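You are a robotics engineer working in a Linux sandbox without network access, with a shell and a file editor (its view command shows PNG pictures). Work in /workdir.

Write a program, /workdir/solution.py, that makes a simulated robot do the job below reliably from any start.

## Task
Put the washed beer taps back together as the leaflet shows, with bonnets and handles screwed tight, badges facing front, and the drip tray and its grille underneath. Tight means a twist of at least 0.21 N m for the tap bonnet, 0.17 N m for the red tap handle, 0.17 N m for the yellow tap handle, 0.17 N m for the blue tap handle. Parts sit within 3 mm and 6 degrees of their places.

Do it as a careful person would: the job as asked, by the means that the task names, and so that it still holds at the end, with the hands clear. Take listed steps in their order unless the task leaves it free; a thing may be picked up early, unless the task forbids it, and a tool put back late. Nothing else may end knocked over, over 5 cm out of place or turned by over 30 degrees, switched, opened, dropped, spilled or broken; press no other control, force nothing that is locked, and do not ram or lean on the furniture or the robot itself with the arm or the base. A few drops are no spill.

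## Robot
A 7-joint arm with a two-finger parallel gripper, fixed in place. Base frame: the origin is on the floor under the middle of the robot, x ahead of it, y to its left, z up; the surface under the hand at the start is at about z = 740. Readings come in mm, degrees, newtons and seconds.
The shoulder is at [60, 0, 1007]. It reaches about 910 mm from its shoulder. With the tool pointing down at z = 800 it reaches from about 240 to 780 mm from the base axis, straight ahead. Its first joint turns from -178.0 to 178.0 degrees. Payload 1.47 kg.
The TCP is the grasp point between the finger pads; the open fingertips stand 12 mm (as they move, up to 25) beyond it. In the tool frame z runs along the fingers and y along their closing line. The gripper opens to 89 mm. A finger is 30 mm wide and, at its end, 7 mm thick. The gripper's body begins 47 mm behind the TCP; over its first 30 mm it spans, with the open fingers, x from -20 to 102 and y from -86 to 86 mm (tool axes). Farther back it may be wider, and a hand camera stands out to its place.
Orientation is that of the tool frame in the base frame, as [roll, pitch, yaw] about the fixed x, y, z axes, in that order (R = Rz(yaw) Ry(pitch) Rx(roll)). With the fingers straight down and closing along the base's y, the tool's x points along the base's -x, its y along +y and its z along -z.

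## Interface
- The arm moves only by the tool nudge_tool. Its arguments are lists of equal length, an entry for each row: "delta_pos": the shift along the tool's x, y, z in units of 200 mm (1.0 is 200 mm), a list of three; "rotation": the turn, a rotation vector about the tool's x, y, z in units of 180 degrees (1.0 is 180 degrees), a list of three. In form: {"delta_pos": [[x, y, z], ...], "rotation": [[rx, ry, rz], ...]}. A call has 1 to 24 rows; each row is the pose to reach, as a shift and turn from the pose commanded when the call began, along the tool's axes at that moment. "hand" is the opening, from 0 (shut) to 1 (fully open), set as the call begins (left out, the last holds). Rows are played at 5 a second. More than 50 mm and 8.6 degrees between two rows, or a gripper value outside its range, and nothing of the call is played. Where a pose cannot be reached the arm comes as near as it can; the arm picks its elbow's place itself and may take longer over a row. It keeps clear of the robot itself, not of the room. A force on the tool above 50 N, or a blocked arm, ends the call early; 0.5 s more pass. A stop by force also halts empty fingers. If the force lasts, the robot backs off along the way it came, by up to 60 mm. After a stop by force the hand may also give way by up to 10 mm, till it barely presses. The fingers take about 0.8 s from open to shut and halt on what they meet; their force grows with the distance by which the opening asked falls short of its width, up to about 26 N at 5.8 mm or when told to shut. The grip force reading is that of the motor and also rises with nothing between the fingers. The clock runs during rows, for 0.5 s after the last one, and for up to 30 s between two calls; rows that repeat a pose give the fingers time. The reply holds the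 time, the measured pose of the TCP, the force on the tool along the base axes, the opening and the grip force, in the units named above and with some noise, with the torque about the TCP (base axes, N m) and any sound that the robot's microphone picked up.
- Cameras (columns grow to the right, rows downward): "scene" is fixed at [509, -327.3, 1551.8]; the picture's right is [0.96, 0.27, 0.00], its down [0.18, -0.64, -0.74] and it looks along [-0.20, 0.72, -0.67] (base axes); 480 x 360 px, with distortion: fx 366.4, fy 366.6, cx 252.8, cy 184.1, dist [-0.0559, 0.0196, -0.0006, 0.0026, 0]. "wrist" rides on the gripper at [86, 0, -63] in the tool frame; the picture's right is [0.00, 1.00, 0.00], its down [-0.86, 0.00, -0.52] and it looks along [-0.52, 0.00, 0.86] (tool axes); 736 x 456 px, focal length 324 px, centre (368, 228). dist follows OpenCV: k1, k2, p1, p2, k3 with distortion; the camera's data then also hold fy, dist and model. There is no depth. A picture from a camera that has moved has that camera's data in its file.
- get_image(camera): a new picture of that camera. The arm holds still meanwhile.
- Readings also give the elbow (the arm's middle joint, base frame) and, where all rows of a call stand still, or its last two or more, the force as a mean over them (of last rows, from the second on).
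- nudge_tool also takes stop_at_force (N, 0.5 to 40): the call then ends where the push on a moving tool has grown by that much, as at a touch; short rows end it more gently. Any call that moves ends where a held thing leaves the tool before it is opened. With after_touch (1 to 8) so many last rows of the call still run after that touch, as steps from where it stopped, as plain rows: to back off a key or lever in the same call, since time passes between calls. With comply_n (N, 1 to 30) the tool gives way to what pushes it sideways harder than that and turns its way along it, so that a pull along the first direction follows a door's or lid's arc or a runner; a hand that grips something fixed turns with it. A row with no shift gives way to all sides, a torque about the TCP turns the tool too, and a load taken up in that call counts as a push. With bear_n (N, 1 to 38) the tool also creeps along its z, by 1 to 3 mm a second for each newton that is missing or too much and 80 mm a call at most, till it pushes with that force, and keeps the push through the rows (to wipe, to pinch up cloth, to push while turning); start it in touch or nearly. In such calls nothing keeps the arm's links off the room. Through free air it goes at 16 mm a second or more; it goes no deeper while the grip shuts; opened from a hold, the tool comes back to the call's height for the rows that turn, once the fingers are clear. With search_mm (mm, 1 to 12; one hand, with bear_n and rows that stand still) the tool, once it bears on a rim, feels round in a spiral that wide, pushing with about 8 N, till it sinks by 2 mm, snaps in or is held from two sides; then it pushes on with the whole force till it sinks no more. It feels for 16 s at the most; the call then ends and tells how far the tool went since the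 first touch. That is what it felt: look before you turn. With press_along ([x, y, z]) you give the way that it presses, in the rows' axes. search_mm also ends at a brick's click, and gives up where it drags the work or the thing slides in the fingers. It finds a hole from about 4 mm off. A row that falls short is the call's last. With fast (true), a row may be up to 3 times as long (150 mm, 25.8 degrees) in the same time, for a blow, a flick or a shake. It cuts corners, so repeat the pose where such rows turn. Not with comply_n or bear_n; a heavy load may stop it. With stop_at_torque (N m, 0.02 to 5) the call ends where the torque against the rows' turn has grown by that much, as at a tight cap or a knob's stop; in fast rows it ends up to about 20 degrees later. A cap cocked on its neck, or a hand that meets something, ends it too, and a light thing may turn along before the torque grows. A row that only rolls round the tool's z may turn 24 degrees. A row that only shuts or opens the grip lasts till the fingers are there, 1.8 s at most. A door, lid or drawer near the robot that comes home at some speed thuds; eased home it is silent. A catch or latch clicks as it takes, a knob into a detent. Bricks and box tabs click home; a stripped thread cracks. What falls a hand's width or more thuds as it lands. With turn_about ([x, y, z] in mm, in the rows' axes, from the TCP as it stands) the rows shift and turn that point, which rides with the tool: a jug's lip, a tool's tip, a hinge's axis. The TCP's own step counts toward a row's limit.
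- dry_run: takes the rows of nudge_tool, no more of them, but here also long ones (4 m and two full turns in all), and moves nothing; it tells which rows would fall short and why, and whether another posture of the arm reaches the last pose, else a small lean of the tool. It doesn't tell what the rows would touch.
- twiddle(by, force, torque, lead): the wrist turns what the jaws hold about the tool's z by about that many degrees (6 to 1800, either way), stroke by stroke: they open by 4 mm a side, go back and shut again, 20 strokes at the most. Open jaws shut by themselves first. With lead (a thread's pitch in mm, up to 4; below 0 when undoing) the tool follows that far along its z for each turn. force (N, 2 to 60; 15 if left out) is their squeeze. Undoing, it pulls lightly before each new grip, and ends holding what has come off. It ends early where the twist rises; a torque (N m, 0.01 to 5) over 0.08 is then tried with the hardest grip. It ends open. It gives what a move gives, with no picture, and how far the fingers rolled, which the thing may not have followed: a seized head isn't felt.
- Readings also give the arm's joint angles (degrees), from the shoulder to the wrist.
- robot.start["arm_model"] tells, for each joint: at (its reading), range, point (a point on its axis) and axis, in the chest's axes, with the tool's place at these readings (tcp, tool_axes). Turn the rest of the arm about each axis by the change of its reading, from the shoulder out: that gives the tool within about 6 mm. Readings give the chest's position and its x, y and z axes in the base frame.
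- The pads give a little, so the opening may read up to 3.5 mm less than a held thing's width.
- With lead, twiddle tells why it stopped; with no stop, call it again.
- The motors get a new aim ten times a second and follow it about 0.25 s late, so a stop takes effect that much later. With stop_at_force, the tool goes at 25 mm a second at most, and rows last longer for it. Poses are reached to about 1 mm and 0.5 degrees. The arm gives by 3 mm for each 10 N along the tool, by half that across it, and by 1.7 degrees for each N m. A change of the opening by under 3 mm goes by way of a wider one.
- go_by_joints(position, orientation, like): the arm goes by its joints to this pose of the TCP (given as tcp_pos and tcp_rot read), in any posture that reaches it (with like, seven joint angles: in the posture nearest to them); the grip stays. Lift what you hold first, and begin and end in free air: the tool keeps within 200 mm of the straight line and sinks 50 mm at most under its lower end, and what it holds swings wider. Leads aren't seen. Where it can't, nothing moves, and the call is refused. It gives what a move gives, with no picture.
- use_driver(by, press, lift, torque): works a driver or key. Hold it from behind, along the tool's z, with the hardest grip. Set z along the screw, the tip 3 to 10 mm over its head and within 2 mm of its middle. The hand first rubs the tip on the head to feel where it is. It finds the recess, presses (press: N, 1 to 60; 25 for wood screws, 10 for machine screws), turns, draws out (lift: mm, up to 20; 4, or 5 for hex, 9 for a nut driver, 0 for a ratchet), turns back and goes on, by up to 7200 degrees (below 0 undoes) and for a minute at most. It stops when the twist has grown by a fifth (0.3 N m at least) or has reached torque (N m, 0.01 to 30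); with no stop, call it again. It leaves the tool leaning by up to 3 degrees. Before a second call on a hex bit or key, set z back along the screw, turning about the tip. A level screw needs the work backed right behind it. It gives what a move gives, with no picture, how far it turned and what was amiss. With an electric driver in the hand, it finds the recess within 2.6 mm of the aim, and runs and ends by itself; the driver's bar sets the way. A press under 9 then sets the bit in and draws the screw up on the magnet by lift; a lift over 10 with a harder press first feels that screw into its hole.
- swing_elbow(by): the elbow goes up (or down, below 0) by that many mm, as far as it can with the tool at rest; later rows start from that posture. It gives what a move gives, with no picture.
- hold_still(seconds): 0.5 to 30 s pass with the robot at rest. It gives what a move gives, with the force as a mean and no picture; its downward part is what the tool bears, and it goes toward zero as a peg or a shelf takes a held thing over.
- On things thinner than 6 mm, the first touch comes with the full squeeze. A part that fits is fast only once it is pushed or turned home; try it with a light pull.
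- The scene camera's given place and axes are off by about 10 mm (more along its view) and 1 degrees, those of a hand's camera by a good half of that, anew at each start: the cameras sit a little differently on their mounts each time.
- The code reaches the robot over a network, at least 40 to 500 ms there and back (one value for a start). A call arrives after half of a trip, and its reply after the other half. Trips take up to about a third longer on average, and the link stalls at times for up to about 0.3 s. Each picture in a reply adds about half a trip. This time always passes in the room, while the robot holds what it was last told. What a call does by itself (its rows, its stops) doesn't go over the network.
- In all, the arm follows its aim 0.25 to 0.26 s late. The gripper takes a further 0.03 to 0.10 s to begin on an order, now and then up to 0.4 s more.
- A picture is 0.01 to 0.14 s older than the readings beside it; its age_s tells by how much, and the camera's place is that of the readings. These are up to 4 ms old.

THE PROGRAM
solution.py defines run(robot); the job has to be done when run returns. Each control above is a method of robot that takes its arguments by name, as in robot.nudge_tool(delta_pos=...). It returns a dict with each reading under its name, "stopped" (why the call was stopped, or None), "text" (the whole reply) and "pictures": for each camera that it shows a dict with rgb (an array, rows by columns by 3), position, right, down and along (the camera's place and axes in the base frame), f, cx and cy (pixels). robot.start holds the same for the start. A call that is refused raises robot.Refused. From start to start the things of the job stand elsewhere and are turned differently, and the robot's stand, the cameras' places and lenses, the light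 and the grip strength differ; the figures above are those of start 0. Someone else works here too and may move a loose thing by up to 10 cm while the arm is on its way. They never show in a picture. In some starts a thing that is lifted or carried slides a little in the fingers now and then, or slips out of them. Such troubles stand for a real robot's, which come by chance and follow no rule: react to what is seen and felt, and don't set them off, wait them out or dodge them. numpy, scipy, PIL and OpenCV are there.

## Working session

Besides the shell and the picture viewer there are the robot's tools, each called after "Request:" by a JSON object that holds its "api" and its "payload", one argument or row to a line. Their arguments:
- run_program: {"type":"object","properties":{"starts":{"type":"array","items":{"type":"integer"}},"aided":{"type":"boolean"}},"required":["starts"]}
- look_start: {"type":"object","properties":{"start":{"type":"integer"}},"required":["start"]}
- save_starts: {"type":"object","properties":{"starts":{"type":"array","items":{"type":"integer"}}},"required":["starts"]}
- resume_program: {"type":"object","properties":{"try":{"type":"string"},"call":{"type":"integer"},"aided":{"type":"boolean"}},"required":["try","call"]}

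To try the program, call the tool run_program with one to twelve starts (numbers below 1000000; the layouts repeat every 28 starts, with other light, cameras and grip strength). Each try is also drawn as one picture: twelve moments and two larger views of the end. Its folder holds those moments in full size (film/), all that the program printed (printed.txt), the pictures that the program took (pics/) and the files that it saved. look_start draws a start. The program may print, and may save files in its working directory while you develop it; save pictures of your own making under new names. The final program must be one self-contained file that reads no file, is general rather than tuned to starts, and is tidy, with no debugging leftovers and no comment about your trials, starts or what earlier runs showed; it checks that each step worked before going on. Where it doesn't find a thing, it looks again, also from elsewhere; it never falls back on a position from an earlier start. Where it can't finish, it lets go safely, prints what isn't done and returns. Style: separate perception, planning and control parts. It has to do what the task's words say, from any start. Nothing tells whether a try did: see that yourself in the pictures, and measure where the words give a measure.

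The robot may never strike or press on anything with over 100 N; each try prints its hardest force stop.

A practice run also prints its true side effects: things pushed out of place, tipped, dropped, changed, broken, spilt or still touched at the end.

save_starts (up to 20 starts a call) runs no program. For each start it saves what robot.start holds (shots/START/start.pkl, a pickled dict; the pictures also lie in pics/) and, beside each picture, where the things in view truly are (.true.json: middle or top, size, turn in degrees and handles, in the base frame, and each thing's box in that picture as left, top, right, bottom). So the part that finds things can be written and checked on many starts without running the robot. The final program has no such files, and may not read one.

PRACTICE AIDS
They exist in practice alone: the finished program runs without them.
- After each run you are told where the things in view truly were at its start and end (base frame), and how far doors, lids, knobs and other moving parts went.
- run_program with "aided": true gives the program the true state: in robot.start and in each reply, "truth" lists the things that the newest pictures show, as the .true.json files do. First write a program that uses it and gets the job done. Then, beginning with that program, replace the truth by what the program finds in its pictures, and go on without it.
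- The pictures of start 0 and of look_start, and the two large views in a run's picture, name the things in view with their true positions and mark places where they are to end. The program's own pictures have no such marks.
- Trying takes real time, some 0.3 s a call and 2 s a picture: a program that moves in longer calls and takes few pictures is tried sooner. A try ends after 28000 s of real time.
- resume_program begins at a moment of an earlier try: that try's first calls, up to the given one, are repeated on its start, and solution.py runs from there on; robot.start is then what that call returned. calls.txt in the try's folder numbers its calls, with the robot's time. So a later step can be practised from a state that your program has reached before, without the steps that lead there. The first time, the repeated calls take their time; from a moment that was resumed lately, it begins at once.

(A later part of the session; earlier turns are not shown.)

```bash
cd /workdir; cat v/plan_?.txt; cat > dev/brief.sh <<'E'
#!/bin/bash
# brief.sh RUN START [pattern to drop]
grep -v -E "s [0-9]+ \+ 1[5-8][0-9] pitch.*[0-9] $|true up|s shift|s miss" runs/$1_start$2/log.txt | sed -E 's/ +/ /g; s/ F \[[^]]*\]//; s/ in row [0-9]+: the//; s/force on the tool/F/; s/ Tz -?0.0[0-9]?//' | cut -c1-${3:-170}
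E
chmod +x dev/brief.sh; for s in 138 1; do echo == $s; dev/brief.sh 025 $s; done
```

```text
26 [] ryb ba-26r-34/3* bb(140;-8,130) br(140;-8,130) hr(120;-8,120)  15s
23 [] rby bb(120;-8,120) hb(100;-16,100) by(50;-8,50) br(150;-8,130) co-58/9*  NOROUTE1collar  NOROUTE2collar hy(120;-16,120) hr(120;-16,120)  27s
0 [] rby bb(140;-8,140) se-30/9* br(180;-8,130)  32s
1 [] byr ba-29r12/1* bb(180;-8,130) by(140;-0,140) br(140;-8,130) co-40/10*  57s
2 [] rby bb(180;-8,130)  NOROUTE1bonnet  NOROUTE2bonnet by(140;-0,140) se-48/11*  NOROUTE1seal  NOROUTE2seal br(140;-8,130)  39s
3 [] rby bb(180;-8,130) by(140;-0,140) bo-24/5 br(160;-8,130) hr(160;-8,160)  32s
4 [] rby bb(140;-8,140) by(140;-0,140) wa-48/7  NOROUTE1bonnet  NOROUTE2bonnet br(180;-8,130)  87s
5 [] rby bb(140;-8,130) br(180;-8,130)  22s
6 [] rby bb(140;-8,140) by(140;-0,140) br(180;-8,130)  23s
7 [] rby bb(140;-8,140) by(140;-0,140) br(180;-8,130) hr(160;-8,160)  30s
8 [] rby bb(180;-8,130) by(140;-0,140) br(180;-8,130) ha-40/5 hr(140;-8,120)  26s
9 [] rby bb(180;-8,130) by(130;-0,130) br(140;-8,130)  26s
10 [] rby bb(140;-8,130) br(180;-8,130)  32s
11 [] rby bb(140;-8,140) by(140;-0,140) br(180;-8,130)  NOROUTE1collar  NOROUTE2collar hr(140;-8,140)  17s
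12 [] rby bb(140;-8,140) br(180;-8,130)  18s
13 [] rby ba-29r12/1* bb(180;-8,130) by(140;-0,140) br(140;-8,140) co0/4  18s
14 [] rby bb(140;-8,130) by(140;-0,140) br(180;-8,130) co-48/5  27s
15 [] byr ba-39r13/3* bb(140;-8,130) br(130;-8,130) hy(140;-8,140) hr(80;-8,80)  54s
16 [] rby bb(180;-8,130) by(140;-0,140) se0/4* br(180;-8,130) hr(140;-8,140)  29s
Traceback (most recent call last):
  File "/workdir/dev/p14.py", line 20, in <module>
    if not c: out+=f'\n   FAIL {k} {tap} {[S.tower.inner(t.frame.origin) for t in S.loose(k,tap)]}\n'; t=S.loose(k,tap)[0]
                                                                                                         ~~~~~~~~~~~~~~^^^
IndexError: list index out of range
== 138
tower [725.4 165.9 738.8] 0.1 mount [-1.7 -2.3 -8. 0.1 0.3 0.2] missing []
badge red cpu 37
 [12] 101s holds [-33.7 313.2 45. ] axis [0. 0. 1.] yaw -180 pitch -40 q [ 46 54 -6 66 -39 37 71] w 58.1 21.0 
 [12] 110s red badge rests at -0.2 off [0. 0.6] w 58.1 20.6 
 [13] 114s inspect red badge [ 0. 0. -5.1] [ 0. -0.5 0. ] support 0.64 w 64.5 0.0 
bonnet blue cpu 38
 [22] 168s holds [-129. -248.4 15. ] axis [0. 0. 1.] yaw -130 pitch 0 q [ -6 25 -3 110 2 45 -60] w 29.6 20.7 
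 [22] 178s bonnet rests at 0.1 off [-0.7 0.5] w 29.6 20.9 
 [22] 220s 900 + 161 pitch -0 Tz -0.24 w 28.9 20.6 torque grew by th
 spy []
 [23] 226s 1061 + 23 pitch 0 w 29.4 21.1 torque grew by the
 spy []
 [24] 230s 1084 + 66 pitch -0 Tz 0.14 w 29.9 21.0 
 [25] 234s inspect bonnet [0. 0. 1.] [0. 0. 0.] support 0.56 w 38.5 0.1 
 spy []
collar blue cpu 43
 [26] 249s holds [ -47. -399.2 6. ] axis [0. 0. 1.] yaw -140 pitch 0 q [-20 49 -2 73 2 58 -62] w 18.7 21.3 
 [26] 257s collar rests at -0.1 off [-0.5 -0.7] w 18.7 20.8 
 [27] 261s inspect collar [0. 0. 1.6] [0. 0. 0.] support 0.53 w 25.8 0.0 
handle blue cpu 45
 [28] 276s holds [-191.4 161. 56. ] axis [0. 0. 1.] yaw -90 pitch 0 q [ 18 26 20 98 -10 58 -49] w 24.9 20.7 
 [28] 284s blue handle rests at -0.1 off [-0.7 -0.4] w 24.9 20.4 
 [28] 330s 1080 + 16 pitch 0 w 24.6 20.5 torque grew by the
 spy []
 [29] 334s 1096 + 22 pitch 0 Tz -0.12 w 24.3 20.8 torque grew by the
 spy []
 [30] 339s 1118 + 66 pitch -0 Tz 0.18 w 25.0 21.0 
 [31] 343s inspect blue handle [ 0. 0. -0.2] [0. 0. 0.] support 0.81 w 32.2 0.2 
 spy []
tray holder cpu 47
 [32] 357s holds [-240.4 16.7 12. ] axis [0. 0. 1.] yaw -93 pitch 0 q [ 11 6 14 138 -3 36 -60] w 2.8 18.4 
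 [32] 363s tray rests at 0.2 w 2.8 18.6 F 
 [32] 374s pushed [-168. -0.1 36.2] w 0.0 17.3 F
 [33] 377s inspect tray [ 1.2 -2.1 0. ] [ 0. 0. -0.2] support 0.86 w 0.0 16.7 
grille holder cpu 47
 [34] 408s holds [ 33.3 -313.7 11. ] axis [0. 0. 1.] yaw -183 pitch -60 q [ 2 49 -12 113 -10 -42 13] w 5.2 20.2 
 [34] 417s grille rests at -3.2 off [-0.3 -1. -3.2] w 5.7 20.2 F 
 [35] 422s inspect grille [-0.4 1.1 0. ] [ 0. 0. -0.] support 0.57 w 13.9 0.1 
 [35] 422s END w 13.9 0.1 
== 1
tower [431.2 523. 738.8] 44.98 mount [ 0.4 2.6 2.4 0.5 -0. 0.6] missing []
badge blue cpu 39
 [13] 86s holds [-180.3 266.8 45. ] axis [0. 0. 1.] yaw -180 pitch -30 q [ 63 21 27 117 -58 35 88] w 57.5 25.0 
 [13] 94s catches at 13.3 off [ 2.9 1.1 13.3] w 56.7 23.3 F 
 in hand off [-0.2 -0.4 -2.3] tilt 5
 [14] 111s searched [ 2.4 -4.6 12.2] time_s: 111.3 tcp_pos: [486.2, 463.5, 1026.3] tcp_rot: [179.4, -32.1, 44.6] force: [2.1, -1.9, 8.7] mean force: [-0.06, -0.47, 7.48] 
 [14] 114s catches at 12.0 off [-0.2 1. 12. ] w 56.7 23.3 
 in hand off [ 0.9 -0.5 -3.1] tilt 9
 [15] 131s searched [ 5.6 -5. 11.8] time_s: 130.7 tcp_pos: [491.8, 458.5, 1025.9] tcp_rot: [180.0, -32.1, 48.3] force: [-2.0, 2.2, 7.0] mean force: [-0.9, -0.71, 8.13] ft
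 [15] 132s catches at 11.9 off [-0.3 -0.9 11.9] w 56.7 23.4 F 
 in hand off [ 0.9 -0.6 -3.2] tilt 11
 [16] 144s searched [ 0.4 3.9 -4. ] time_s: 143.6 tcp_pos: [492.2, 462.4, 1010.1] tcp_rot: [-178.7, -33.8, 47.8] force: [-0.7, -0.6, 1.4] mean force: [-0.07, -0.22, 6.52]
 [16] 144s blue badge rests at -3.3 off [-0.3 0.1] w 56.7 22.8 
 SOUND 146s heard: thud
 [17] 147s inspect blue badge [-0. -0. 3.5] [-0. 0.6 0. ] support 0.12 w 64.3 0.0 
bonnet blue cpu 41
 [18] 160s holds [-149.4 -274.4 15. ] axis [0. 0. 1.] yaw -135 pitch 0 q [ 24 20 2 118 -1 42 -63] w 29.2 25.1 
 SOUND 164s heard: thud
 [18] 164s TROUBLE it slipped out of the fingers at [-70.7 -75.6 302.4] w 0.0 20.4 held thing left t
bonnet blue cpu 65
 [30] 236s holds [-124.4 -190.5 15. ] axis [0. 0. 1.] yaw -135 pitch 0 q [ 23 21 14 118 -7 42 -49] w 29.7 24.8 
 [30] 245s bonnet rests at 0.6 off [0.2 0.2] w 29.7 24.4 
 [30] 267s 180 + 130 pitch -8 w 29.5 25.4 
 [30] 272s 310 + 130 pitch -8 w 29.3 24.7 
 [30] 277s 440 + 130 pitch -8 w 29.9 25.1 
 [30] 283s 570 + 130 pitch -8 w 29.7 25.0 
 [30] 288s 700 + 130 pitch -8 w 29.1 24.5 
 [30] 293s 830 + 130 pitch -8 w 30.3 24.8 
 [30] 298s 960 + 108 pitch -8 Tz -0.16 w 29.0 24.5 torque grew by th
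 spy []
 [31] 303s 1068 + 4 pitch -8 Tz -0.17 w 29.1 24.7 torque grew by the
 spy []
 [32] 306s 1072 + 66 pitch -8 Tz 0.24 w 30.1 24.6 
 [33] 309s inspect bonnet [0. 0. 0.] [0. 0. 0.] support 0.64 w 38.3 0.0 
 spy []
collar blue cpu 68
 [34] 325s holds [-101.2 -312.2 6. ] axis [0. 0. 1.] yaw -145 pitch 0 q [ 23 32 1 104 -1 44 -56] w 18.8 24.9 
 [34] 332s collar rests at -0.2 off [-0.2 -0.6] w 18.8 24.8 
 [35] 335s inspect collar [0. 0. 1.7] [0. 0. 0.] support 0.56 w 25.7 0.1 
handle blue cpu 75
 [36] 349s holds [-97.3 190.1 56. ] axis [0. 0. 1.] yaw -95 pitch 0 q [ 71 32 4 88 -3 60 -54] w 24.8 24.6 
 [36] 356s blue handle rests at -0.2 off [0.1 0.2] w 24.8 24.7 
 [36] 399s 1080 + 18 pitch -0 w 25.1 25.4 torque grew by the
 spy []
 [37] 402s 1098 + 20 pitch -0 w 24.6 24.6 torque grew by the
 spy []
 [38] 406s 1118 + 66 pitch -0 Tz 0.23 w 24.7 24.8 
 [39] 408s inspect blue handle [0. 0. 0.4] [0. 0. 0.] support 0.65 w 32.4 0.1 
 spy []
tray holder cpu 77
 [40] 420s holds [-237.1 -2.7 12. ] axis [0. 0. 1.] yaw -96 pitch 0 q [ 60 -3 2 149 0 34 -67] w 2.6 21.9 
 [40] 423s tray rests at 7.8 Tz -0.14 w 3.1 22.7 F 
 [40] 425s TROUBLE there is no clear way at [-178.4 -2.5 77.3] w 16.1 0.0 
tray holder cpu 110
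 [51] 473s TROUBLE it is nowhere to be seen at [-109.5 -189.6 331.7] w 88.5 0.0 
not done: tray holder
grille holder cpu 110
Traceback (most recent call last):
 File "solution.py", line 1662, in choose
 options = [(thing, plan(self.scene, thing, tap)) for thing in things]
 ~~~~^^^^^^^^^^^^^^^^^^^^^^^^
 File "solution.py", line 1353, in plan_transfer
 placing = plan_placing(scene, thing, tap, grip.pose)
 File "solution.py", line 1295, in plan_placing
 kind, held, seat = thing.kind, pose.frame.inverse() @ thing.frame, scene.seat(thing.kind, tap)
 ~~~~~~~~~~^^^^^^^^^^^^^^^^^
 File "solution.py", line 931, in seat
 tray = next(thing for thing in self.things if thing.kind == "tray")
StopIteration

 [52] 473s CRASH w 88.5 0.0 
```

```bash
cd /workdir; ls; wc -l src/*.py
```

```text
__pycache__
build.sh
dev
pics
runs
shots
solution.py
src
src_v1
start0
v
  152 src/10_head.py
   58 src/15_solids.py
  171 src/20_views.py
  179 src/30_outline.py
   84 src/40_tower.py
  186 src/45_things.py
   69 src/48_room.py
  102 src/50_scene.py
  160 src/60_reach.py
  264 src/65_grips.py
  127 src/70_arm.py
  171 src/75_hand.py
  139 src/80_fitting.py
   40 src/90_run.py
 1902 total
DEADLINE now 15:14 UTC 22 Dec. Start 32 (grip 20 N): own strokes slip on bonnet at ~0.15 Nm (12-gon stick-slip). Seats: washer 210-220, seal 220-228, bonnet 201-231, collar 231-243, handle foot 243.
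Rings that snag at stud top drop home on release. Red handle on blue stud did not engage a thread.
resume_program diverges when force stops were involved (relative rows) - avoid.
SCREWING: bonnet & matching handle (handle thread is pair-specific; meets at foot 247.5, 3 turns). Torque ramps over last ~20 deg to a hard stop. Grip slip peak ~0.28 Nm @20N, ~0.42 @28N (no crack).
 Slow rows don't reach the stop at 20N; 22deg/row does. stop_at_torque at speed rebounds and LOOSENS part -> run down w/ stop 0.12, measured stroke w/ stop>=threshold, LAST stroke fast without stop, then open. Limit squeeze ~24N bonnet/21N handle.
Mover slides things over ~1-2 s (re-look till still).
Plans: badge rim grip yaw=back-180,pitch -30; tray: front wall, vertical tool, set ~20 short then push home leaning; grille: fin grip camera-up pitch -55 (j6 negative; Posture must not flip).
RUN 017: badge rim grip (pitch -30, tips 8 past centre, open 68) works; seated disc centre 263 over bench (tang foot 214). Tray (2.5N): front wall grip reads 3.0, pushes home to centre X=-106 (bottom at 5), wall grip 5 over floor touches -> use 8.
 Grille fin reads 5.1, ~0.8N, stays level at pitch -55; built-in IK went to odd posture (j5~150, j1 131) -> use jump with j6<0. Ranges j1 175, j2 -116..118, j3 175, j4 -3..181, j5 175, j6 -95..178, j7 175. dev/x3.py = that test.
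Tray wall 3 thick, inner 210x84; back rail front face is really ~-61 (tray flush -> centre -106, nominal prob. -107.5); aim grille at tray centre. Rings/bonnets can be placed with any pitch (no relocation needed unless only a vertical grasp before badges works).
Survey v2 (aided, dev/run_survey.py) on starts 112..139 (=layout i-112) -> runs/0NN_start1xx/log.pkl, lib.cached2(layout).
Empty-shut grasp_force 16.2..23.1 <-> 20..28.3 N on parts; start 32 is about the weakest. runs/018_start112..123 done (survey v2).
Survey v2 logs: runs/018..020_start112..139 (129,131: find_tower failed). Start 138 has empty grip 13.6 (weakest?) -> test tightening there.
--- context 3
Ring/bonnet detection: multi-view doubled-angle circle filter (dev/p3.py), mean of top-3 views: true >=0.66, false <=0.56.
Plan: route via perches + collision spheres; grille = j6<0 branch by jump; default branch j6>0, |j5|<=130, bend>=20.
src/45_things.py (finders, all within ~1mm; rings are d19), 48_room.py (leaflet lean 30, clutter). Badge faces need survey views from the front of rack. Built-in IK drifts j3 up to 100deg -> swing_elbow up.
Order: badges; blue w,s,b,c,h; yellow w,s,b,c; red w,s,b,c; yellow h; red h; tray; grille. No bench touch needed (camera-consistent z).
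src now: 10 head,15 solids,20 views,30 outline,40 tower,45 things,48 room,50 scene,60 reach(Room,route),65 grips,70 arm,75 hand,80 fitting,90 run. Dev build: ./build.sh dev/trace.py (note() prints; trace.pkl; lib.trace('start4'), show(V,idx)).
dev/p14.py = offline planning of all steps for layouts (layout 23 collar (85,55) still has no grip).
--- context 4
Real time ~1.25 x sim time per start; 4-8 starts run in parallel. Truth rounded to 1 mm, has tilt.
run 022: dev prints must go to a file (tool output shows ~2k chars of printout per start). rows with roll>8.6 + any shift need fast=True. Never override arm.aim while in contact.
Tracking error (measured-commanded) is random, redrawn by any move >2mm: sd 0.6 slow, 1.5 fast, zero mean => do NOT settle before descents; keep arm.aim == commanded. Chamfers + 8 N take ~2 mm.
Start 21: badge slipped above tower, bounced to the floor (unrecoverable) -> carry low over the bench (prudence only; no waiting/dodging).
```

```bash
cd /workdir; cat dev/brief.sh; dev/brief.sh 025 12 | tail -60; echo ------; dev/brief.sh 025 32 | tail -60
```

```text
#!/bin/bash
# brief.sh RUN START [pattern to drop]
grep -v -E "s [0-9]+ \+ 1[5-8][0-9] pitch.*[0-9] $|true up|s shift|s miss" runs/$1_start$2/log.txt | sed -E 's/ +/ /g; s/ F \[[^]]*\]//; s/ in row [0-9]+: the//; s/force on the tool/F/; s/ Tz -?0.0[0-9]?//' | cut -c1-${3:-170}
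 [40] 290s 1272 + 66 pitch -0 Tz 0.25 w 29.6 20.9 
 [41] 294s inspect bonnet [ 0. 0. -0.7] [0. 0. 0.] support 0.51 w 38.0 0.0 
 spy []
collar blue cpu 74
 [42] 306s holds [-236.6 -174.7 6. ] axis [0. 0. 1.] yaw -125 pitch 0 q [ 31 -3 11 154 1 29 -59] w 18.7 20.8 
 [42] 313s collar rests at -0.1 off [0.1 0.4] w 18.7 21.3 
 [43] 317s inspect collar [ 0. 0. -0.7] [0. 0. 0.] support 0.46 w 26.0 0.0 
handle blue cpu 75
 [44] 330s holds [-203.8 158.5 56. ] axis [0. 0. 1.] yaw -85 pitch 0 q [ 52 12 35 120 -9 51 -49] w 24.7 21.0 
 [44] 337s blue handle rests at -0.4 off [-0.1 0.2] w 24.7 20.8 F 
 [44] 379s 1080 + 17 pitch -0 w 24.8 21.2 torque grew by the
 spy []
 [45] 382s 1097 + 19 pitch -0 Tz -0.15 w 24.7 20.8 torque grew by the
 spy []
 [46] 386s 1117 + 66 pitch -0 Tz 0.33 w 24.8 21.3 
 [47] 389s inspect blue handle [ 0. 0. -0.3] [0. 0. 0.] support 0.77 w 32.5 0.1 
 spy []
tray holder cpu 77
 [48] 401s holds [-227.1 -12. 12. ] axis [0. 0. 1.] yaw -99 pitch 0 q [ 43 -8 29 153 7 34 -60] w 2.7 18.7 
 [48] 406s tray rests at 0.2 w 2.7 18.3 F 
 [48] 418s pushed [-167.8 0.4 35.9] w 0.0 16.9 F
 [49] 420s inspect tray [-0.9 -1. 0. ] [ 0. 0. -0.1] support 0.63 w 0.0 16.4 
grille holder cpu 78
 [50] 449s holds [ 49.1 -300.4 11. ] axis [0. 0. 1.] yaw -196 pitch -60 q [ 42 45 8 121 26 -49 -13] w 5.4 19.7 
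 SOUND 454s out of reach, approached as far as the arm can: row 16 (row 16: the arm would meet the robot's body; short by 19.0 mm and 1.0 degrees)
 [50] 454s TROUBLE a move ended 148 mm short: out of reach at [-261.8 27.5 82.1] w 5.4 19.4 
 in hand off [-0.1 2.8 -0.3] tilt 0
 SOUND 461s out of reach, approached as far as the arm can: row 1 (row 1: the arm would meet the robot's body; short by 24.0 mm and 0.0 degrees)
Traceback (most recent call last):
 File "solution.py", line 1877, in do_step
 if Fitter(hand, tap).fit():
 ~~~~~~~~~~~~~~~~~~~~~^^
 File "solution.py", line 1748, in fit
 self.hand.travel(placing.pose.raised(entry_height(self.kind)))
 ~~~~~~~~~~~~~~~~^^^^^^^^^^^^^^^^^^^^^^^^^^^^^^^^^^^^^^^^^^^^^^
 File "solution.py", line 1632, in travel
 arm.move(*way, opening=opening)
 ~~~~~~~~^^^^^^^^^^^^^^^^^^^^^^^
 File "solution.py", line 1517, in move
 raise Trouble(f"a move ended {miss:.0f} mm short: {self.reading['stopped'] or 'out of reach'}")
<run_path>.Trouble: a move ended 148 mm short: out of reach

During handling of the above exception, another exception occurred:

Traceback (most recent call last):
 File "solution.py", line 1718, in set_down
 self.travel(stopover[0].raised(35))
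 ~~~~~~~~~~~^^^^^^^^^^^^^^^^^^^^^^^^
 File "solution.py", line 1623, in travel
 self.travel(postures[arm.aim.bent_up], opening)
 ~~~~~~~~~~~^^^^^^^^^^^^^^^^^^^^^^^^^^^^^^^^^^^^
 File "solution.py", line 1632, in travel
 arm.move(*way, opening=opening)
 ~~~~~~~~^^^^^^^^^^^^^^^^^^^^^^^
 File "solution.py", line 1517, in move
 raise Trouble(f"a move ended {miss:.0f} mm short: {self.reading['stopped'] or 'out of reach'}")
<run_path>.Trouble: a move ended 396 mm short: out of reach

 [51] 461s CRASH w 5.4 19.1 
 in hand off [ 0.5 2. -0.1] tilt 0
------
tower [624.7 165.1 740.1] -0.01 mount [-0.7 -3.6 -3.1 0.5 0. 0.3] missing []
badge red cpu 36
 [12] 84s holds [-140.6 266.5 45. ] axis [0. 0. 1.] yaw -175 pitch -30 q [ 43 21 8 114 -48 32 83] w 58.2 19.5 
 [12] 91s red badge rests at 0.2 off [-0.9 -0.1] w 58.2 20.1 
 [13] 94s inspect red badge [-0. 0. -2.9] [ 0. -0.5 -0. ] support 0.56 w 64.4 0.0 
bonnet blue cpu 37
 [14] 109s holds [ -82.1 -244.9 15. ] axis [0. 0. 1.] yaw -130 pitch 0 q [ -2 16 -7 124 3 40 -62] w 29.0 20.3 
 [14] 118s bonnet rests at 0.5 off [ 0.3 -0.2] w 29.0 20.3 
 [14] 155s 900 + 166 pitch -0 Tz -0.18 w 29.2 19.5 torque grew by th
 spy []
 [15] 160s 1066 + 88 pitch -0 w 29.2 20.2 
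 [15] 164s 1154 + 1 pitch 0 w 29.0 20.0 torque grew by the
 spy []
 [16] 166s 1156 + 4 pitch 0 w 29.1 20.2 torque grew by the
 spy []
 [17] 170s 1159 + 66 pitch -0 Tz 0.23 w 29.5 20.4 
 [18] 173s inspect bonnet [ 0. 0. -0.7] [0. 0. 0.] support 0.69 w 37.9 0.1 
 spy []
collar blue cpu 40
 [19] 184s holds [-190.5 -388.6 6. ] axis [0. 0. 1.] yaw -150 pitch 0 q [-12 12 -18 136 6 33 -66] w 18.1 19.8 
 [19] 192s collar rests at -0.1 off [0.2 0.1] w 18.1 20.1 
 [20] 195s inspect collar [0. 0. 0.6] [0. 0. 0.] support 0.69 w 25.4 0.1 
handle blue cpu 42
 [21] 206s holds [-278.5 159. 56. ] axis [0. 0. 1.] yaw -70 pitch 0 q [ 26 0 23 132 0 48 -61] w 24.6 20.0 
 [21] 213s blue handle rests at -0.2 off [0.4 0.3] w 24.7 20.3 
 [21] 256s 1080 + 16 pitch -0 w 24.8 20.2 torque grew by the
 spy []
 [22] 259s 1096 + 26 pitch -0 Tz -0.2 w 24.7 19.9 torque grew by the
 spy []
 [23] 262s 1122 + 66 pitch -0 Tz 0.23 w 24.7 19.9 
 [24] 265s inspect blue handle [ 0. 0. -0.4] [0. 0. 0.] support 0.60 w 32.7 0.1 
 spy []
tray holder cpu 44
 [25] 277s holds [-241.3 -4.2 12. ] axis [0. 0. 1.] yaw -88 pitch 0 q [ 19 -12 11 158 4 34 -66] w 2.9 16.8 
 [25] 282s tray rests at 0.2 w 2.9 17.3 F 
 [25] 292s pushed [-167.4 -0.4 35.7] w 0.0 16.0 F
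 [26] 294s inspect tray [0.1 0.6 0. ] [ 0. 0. -0.8] support 0.60 w 0.0 15.9 
grille holder cpu 44
 [27] 320s holds [ 26.5 -267.6 11. ] axis [0. 0. 1.] yaw -180 pitch -55 q [-20 41 -14 124 -43 -48 21] w 4.7 18.7 
 [27] 327s grille rests at -3.3 off [ 1.5 -0.5 -3.3] w 5.8 18.6 F 
 [28] 331s inspect grille [-0.8 -1.4 0. ] [0. 0. 0.9] support 0.61 w 14.2 0.0 
 [28] 331s END w 14.2 0.0 
```

```bash
cd /workdir; cat src/10_head.py src/15_solids.py src/20_views.py
```

```text
"""Put the washed beer taps back together in the order of their leaflet.

Lengths are in mm, angles in degrees and forces in N. The tower's frame has its origin on the
column's axis, x towards the back, y to the left as seen from the front, and the base's z.
"""
from copy import copy
from dataclasses import dataclass, replace
from functools import lru_cache
from itertools import permutations, product, takewhile

import cv2
import numpy as np
from scipy.optimize import least_squares
from scipy.sparse.csgraph import dijkstra
from scipy.spatial.transform import Rotation

# ======================================================================================
# Shapes of the things (heights are counted from the bench top)
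# ======================================================================================

NOMINAL_BENCH_Z = 740.0

PLATE_X, PLATE_Y, PLATE_TOP = (-159.0, 44.0), 130.0, 4.0
RAIL_X, RAIL_Y, RAIL_TOP = (-62.0, -54.0), (110.0, 120.0), 15.0
STUD_X, STUD_RADIUS, STUD_TOP, NECK_TOP = -72.0, 4.75, 258.0, 210.0
SOCKET_HALF, SOCKET_FOOT, SOCKET_TOP = (11.0, 16.0), 212.0, 228.0
BAR_RADIUS, BAR_HALF, BAR_HEIGHT, COLUMN_RADIUS = 27.0, 112.0, 185.0, 27.0
SPOUT_X, SPOUT_HEIGHT = -108.0, 149.0
TAP_Y = {"red": 76.0, "yellow": 0.0, "blue": -76.0}

RINGS = ("washer", "seal", "collar")
RADIUS = {"washer": 9.5, "seal": 9.5, "collar": 9.5, "bonnet": 15.0, "handle": 12.4, "badge": 29.0}
HEIGHT = {"washer": 10.0, "seal": 8.0, "collar": 12.0, "bonnet": 30.0, "handle": 84.0, "badge": 78.0,
          "tray": 24.0, "grille": 22.0}
SEAT = {"washer": 210.0, "seal": 220.0, "collar": 231.0, "bonnet": 201.0, "handle": 243.0, "badge": 214.0,
        "tray": 5.0, "grille": 23.0}
BOARD_TOP, RACK_SEAT = 14.0, 6.0
BADGE_CENTRE, BADGE_HALF = 49.0, 6.0
TRAY_HALF, TRAY_WALL, TRAY_X = (45.0, 108.0), 3.0, -106.5
GRILLE_HALF, GRILLE_TOP, FIN_Y, FIN_HALF = (40.5, 103.5), 5.0, 87.0, (25.0, 2.5)
LEAFLET_HALF, LEAFLET_LENGTH, LEAFLET_LEAN, LEAFLET_FOOT = 210.0, 300.0, 30.0, 6.0


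# ======================================================================================
# Geometry
# ======================================================================================

UP = np.array([0.0, 0.0, 1.0])
TOOL_DOWN = np.diag([-1.0, 1.0, -1.0])


def unit(v):
    return v / np.linalg.norm(v, axis=-1, keepdims=True)


def wrap(angle, period=360.0):
    return (angle + period / 2) % period - period / 2


def bearing(v):
    return float(np.degrees(np.arctan2(v[1], v[0])))


def heading(angle):
    return np.array([np.cos(np.radians(angle)), np.sin(np.radians(angle)), 0.0])


def turn_z(angle):
    cosine, sine = np.cos(np.radians(angle)), np.sin(np.radians(angle))
    return np.array([[cosine, -sine, 0.0], [sine, cosine, 0.0], [0.0, 0.0, 1.0]])


def turn_by(vector):
    return Rotation.from_rotvec(vector, degrees=True).as_matrix()


def turn_vector(matrix):
    return Rotation.from_matrix(matrix).as_rotvec(degrees=True)


@dataclass
class Frame:
    """A rigid placement: origin and axes (as columns) in an outer frame."""
    origin: np.ndarray
    axes: np.ndarray

    @classmethod
    def flat(cls, x, y, z, yaw=0.0):
        return cls(np.array([x, y, z], float), turn_z(yaw))

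    @property
    def yaw(self):
        return bearing(self.axes[:, 0])

    def outer(self, points):
        return np.asarray(points, float) @ self.axes.T + self.origin

    def inner(self, points):
        return (np.asarray(points, float) - self.origin) @ self.axes

    def inverse(self):
        return Frame(-self.origin @ self.axes, self.axes.T)

    def __matmul__(self, other):
        return Frame(self.outer(other.origin), self.axes @ other.axes)


@dataclass
class Pose:
    """A tool pose. yaw is the way the hand camera looks and counts whole turns; a pitch above
    zero swings the fingertips that way, a roll above zero swings them to the left. With
    bent_up, the wrist is bent upwards from the forearm."""
    point: np.ndarray
    yaw: float
    pitch: float = 0.0
    roll: float = 0.0
    bent_up: bool = False

    @property
    def axes(self):
        angles = [self.yaw, -self.pitch, self.roll]
        return Rotation.from_euler("ZYX", angles, degrees=True).as_matrix() @ TOOL_DOWN

    @property
    def frame(self):
        return Frame(np.asarray(self.point, float), self.axes)

    @classmethod
    def of(cls, frame, near_yaw, bent_up=False):
        yaw, pitch, roll = Rotation.from_matrix(frame.axes @ TOOL_DOWN).as_euler("ZYX", degrees=True)
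        return cls(frame.origin.copy(), near_yaw + wrap(yaw - near_yaw), -pitch, roll, bent_up)

    def shifted(self, shift):
        return replace(self, point=self.point + np.asarray(shift, float))

    def raised(self, by):
        return self.shifted(by * UP)

    def at_height(self, z):
        return self.raised(z - self.point[2])

    def towards(self, other, share):
        def mix(a, b):
            return a + share * (b - a)
        return Pose(mix(self.point, other.point), mix(self.yaw, other.yaw),
                    mix(self.pitch, other.pitch), mix(self.roll, other.roll), other.bent_up)

    def turned_about(self, point, angle):
        """The pose after a turn about the upright through a point."""
        return replace(self, point=point + turn_z(angle) @ (self.point - point), yaw=self.yaw + angle)


@dataclass
class Solid:
    """A box about its frame's origin, whose edges along z may be rounded up to a cylinder."""
    frame: Frame
    half: np.ndarray
    rounding: float = 0.0

    @classmethod
    def block(cls, x, y, z):
        bounds = np.array([x, y, z], float)
        return cls(Frame(bounds.mean(axis=1), np.eye(3)), np.ptp(bounds, axis=1) / 2)

    @classmethod
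    def rod(cls, start, end, radius):
        way = np.subtract(end, start, dtype=float)
        axes = Rotation.align_vectors([way], [UP])[0].as_matrix()
        return cls(Frame(start + way / 2, axes), np.array([radius, radius, np.linalg.norm(way) / 2]), radius)

    def within(self, frame):
        return replace(self, frame=frame @ self.frame)

    def balls(self, largest):
        """Rows of (x, y, z, radius) that fill the solid."""
        radius = min(largest, self.half.min())
        inset = self.half - radius
        lines = [np.linspace(-side, side, 1 + int(np.ceil(2 * side / max(1.4 * radius, 8.0)))) for side in inset]
        centres = np.stack(np.meshgrid(*lines), axis=-1).reshape(-1, 3)
        if self.rounding:
            reach = np.maximum(np.linalg.norm(centres[:, :2], axis=1, keepdims=True), 1e-9)
            centres[:, :2] *= np.minimum(1.0, inset[0] / reach)
        return np.column_stack([self.frame.outer(centres), np.full(len(centres), radius)])


class Space:
    """Solids, packed for quick distances."""

    def __init__(self, solids):
        self.axes = np.float32([solid.frame.axes for solid in solids])
        self.origins = np.float32([solid.frame.origin for solid in solids])
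        self.halves = np.float32([solid.half for solid in solids])
        self.roundings = np.float32([solid.rounding for solid in solids])

    def distance(self, points, limit):
        """From each point to the nearest solid (below zero inside it), up to a limit."""
        flat = np.float32(points).reshape(-1, 3)
        spans = np.einsum("sij,sj->si", np.abs(self.axes), self.halves) + limit
        near = np.all((self.origins + spans > flat.min(axis=0)) & (self.origins - spans < flat.max(axis=0)), axis=1)
        rounding = self.roundings[near, None]
        beyond = np.abs(self.axes[near].transpose(0, 2, 1) @ (flat.T - self.origins[near, :, None]))
        x, y, z = (beyond - self.halves[near, :, None]).transpose(1, 0, 2)

        def corner(a, b):
            return np.sqrt(np.maximum(a, 0) ** 2 + np.maximum(b, 0) ** 2) + np.minimum(np.maximum(a, b), 0)

        distances = corner(corner(x + rounding, y + rounding) - rounding, z)
        return distances.min(axis=0, initial=limit).reshape(np.shape(points)[:-1])


# ======================================================================================
# Perception: pictures and the hand camera's calibration
# ======================================================================================

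CAMERA_IN_TOOL = np.array([86.0, 0.0, -63.0])


def fingertip_depth(opening):
    """How far the fingertips stand beyond the TCP; the fingers swing on 55 mm links."""
    return float(np.sqrt(55.0 ** 2 - (opening / 2 - 9.0) ** 2) - 30.0)


class Mount:
    """How the hand camera really sits, as a correction of the place that its pictures state."""

    def __init__(self):
        self.error = np.zeros(6)
        self.offsets = []

    def note(self, stated, tool):
        self.offsets.append(stated.origin - tool.outer(CAMERA_IN_TOOL))

    def correct(self, stated, error=None):
        error = self.error if error is None else error
        origin = stated.outer(error[:3]) - np.median(self.offsets, axis=0)
        return Frame(origin, stated.axes @ turn_by(error[3:]))


class View:
    """A picture of the hand camera, with the tool's pose and opening at that time."""

    def __init__(self, picture, tool, opening, mount):
        self.rgb = np.ascontiguousarray(picture["rgb"], dtype=np.uint8)
        self.smooth = cv2.GaussianBlur(self.rgb.astype(np.float32), (0, 0), 0.6)
        axes = np.array([picture["right"], picture["down"], picture["along"]], float).T
        self.stated = Frame(np.array(picture["position"], float), Rotation.from_matrix(axes).as_matrix())
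        self.focal = float(picture["f"])
        self.centre = np.array([picture["cx"], picture["cy"]], float) - 0.5
        self.tool, self.opening, self.mount = tool, opening, mount
        mount.note(self.stated, tool)
        self.refresh()

    def refresh(self):
        self.camera = self.mount.correct(self.stated)
        self.eye = self.camera.origin
        self.clear = self._clear_of_fingers()

    def project(self, points):
        local = self.camera.inner(points)
        return self.centre + self.focal * local[..., :2] / np.maximum(local[..., 2:], 1e-3)

    def rays(self, pixels, camera=None):
        flat = (np.asarray(pixels, float) - self.centre) / self.focal
        local = np.concatenate([flat, np.ones_like(flat[..., :1])], axis=-1)
        return local @ (camera or self.camera).axes.T

    def on_level(self, pixels, z):
        rays = self.rays(pixels)
        return self.eye + rays * (z - self.eye[2]) / np.minimum(rays[..., 2:], -1e-3)

    def sample(self, image, pixels):
        pixels = np.asarray(pixels, np.float32)
        grid = np.clip(pixels if pixels.ndim == 3 else pixels.reshape(1, -1, 2), -9, 9999)
        values = cv2.remap(image, grid, None, cv2.INTER_LINEAR)
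        return values.reshape(pixels.shape[:-1] + image.shape[2:])

    def shows(self, points):
        """Which points lie in the picture and not behind a finger."""
        return self.sample(self.clear, self.project(points)) == 255

    def _clear_of_fingers(self):
        mask = np.full(self.rgb.shape[:2], 255, np.uint8)
        tip, gap = fingertip_depth(self.opening), self.opening / 2
        blocks = [((-1.5, 10.0), (tip + 2, tip - 20)), ((-1.5, 17.0), (tip - 14, tip - 50)),
                  ((-12.0, 43.0), (tip - 44, -60.0))]
        for side in (-1, 1):
            for across, depth in blocks:
                corners = [(x, side * (gap + y), z) for x in (-18, 18) for y in across for z in depth]
                pixels = self.project(self.tool.outer(corners))
                cv2.fillConvexPoly(mask, cv2.convexHull(np.round(pixels).astype(np.int32)), 0)
        return mask


def calibrate(mount, views):
    """Find the camera's mounting error from features matched between views.

    Returns the number of matches that agree with the result.
    """
    sift = cv2.SIFT_create(nfeatures=2500, contrastThreshold=0.012, enable_precise_upscale=True)
    features = []
    for view in views:
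        keys, codes = sift.detectAndCompute(cv2.cvtColor(view.rgb, cv2.COLOR_RGB2GRAY), view.clear)
        features.append((np.array([key.pt for key in keys]), codes))

    def misfit(error, pairs):
        cameras = [mount.correct(view.stated, error) for view in views]
        distances = []
        for i, j, pixels_i, pixels_j in pairs:
            ray_i, ray_j = views[i].rays(pixels_i, cameras[i]), views[j].rays(pixels_j, cameras[j])
            base = cameras[j].origin - cameras[i].origin
            line_i, line_j = np.cross(base, ray_j), np.cross(ray_i, base)
            norm = np.hypot(np.linalg.norm(line_i @ cameras[i].axes[:, :2], axis=1),
                            np.linalg.norm(line_j @ cameras[j].axes[:, :2], axis=1))
            distances.append(views[i].focal * np.sum(ray_i * line_i, axis=1) / np.maximum(norm, 1e-9))
        return np.concatenate(distances)

    pairs = []
    for i, (pixels_i, codes_i) in enumerate(features):
        for j, (pixels_j, codes_j) in enumerate(features[:i]):
            if min(len(pixels_i), len(pixels_j)) < 10 or np.linalg.norm(views[i].eye - views[j].eye) < 30:
                continue
            found = [a for a, b in cv2.BFMatcher().knnMatch(codes_i, codes_j, k=2)
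                     if a.distance < 0.78 * b.distance]
            a, b = pixels_i[[m.queryIdx for m in found]], pixels_j[[m.trainIdx for m in found]]
            near = np.abs(misfit(mount.error, [(i, j, a, b)])) < 18 if found else []
            if np.sum(near) >= 8:
                pairs.append((i, j, a[near], b[near]))
    if not pairs:
        return 0
    for scale in (5.0, 1.5, 0.4):
        mount.error = least_squares(misfit, mount.error, args=(pairs,), loss="cauchy", f_scale=scale).x
    for view in views:
        view.refresh()
    return int(np.sum(np.abs(misfit(mount.error, pairs)) < 0.8))


class Plan:
    """A level grid of points, for looking at a picture as if from straight above."""

    def __init__(self, frame, x_range, y_range, step):
        self.frame, self.step = frame, step
        self.corner = np.array([x_range[0], y_range[0]], float)
        x, y = np.meshgrid(np.arange(*x_range, step), np.arange(*y_range, step))
        self.local = np.stack([x, y, np.zeros_like(x)], axis=-1)

    def points(self, height):
        return self.frame.outer(self.local + height * UP)

    def draw(self, view, image, height):
        """The image on the grid at this height, and which cells it covers."""
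        pixels = view.project(self.points(height))
        return view.sample(image, pixels), view.sample(view.clear, pixels) == 255

    def point(self, column, row, height=0.0):
        return self.frame.outer([*(self.corner + self.step * np.array([column, row])), height])

    def cell(self, point):
        return np.round((self.frame.inner(point)[:2] - self.corner) / self.step).astype(int)


def wood_colour(view, plan, share):
    """The colour of the warmest share of what a view shows of a plan, or None if that is little."""
    rgb, seen = plan.draw(view, view.rgb, 0.0)
    colours = rgb[seen].astype(float)
    if len(colours) < 60:
        return None
    warmth = np.minimum(colours[:, 0], 2 * colours[:, 1] - colours[:, 0] / 2) - colours[:, 2]
    return np.median(colours[warmth >= np.quantile(warmth, 1 - share)], axis=0)


def against_wood(rgb, wood):
    """Lightness, redness and blueness on a log scale, all zero for the bench's wood."""
    logs = np.log((rgb.astype(np.float32) + 8) / (wood.astype(np.float32) + 8))
    red, green, blue = np.moveaxis(logs, -1, 0)
    return np.stack([logs.mean(axis=-1), red - green, blue - green], axis=-1)


def ramp(value, low, high):
    return np.clip((value - low) / (high - low), 0.0, 1.0).astype(np.float32)
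```

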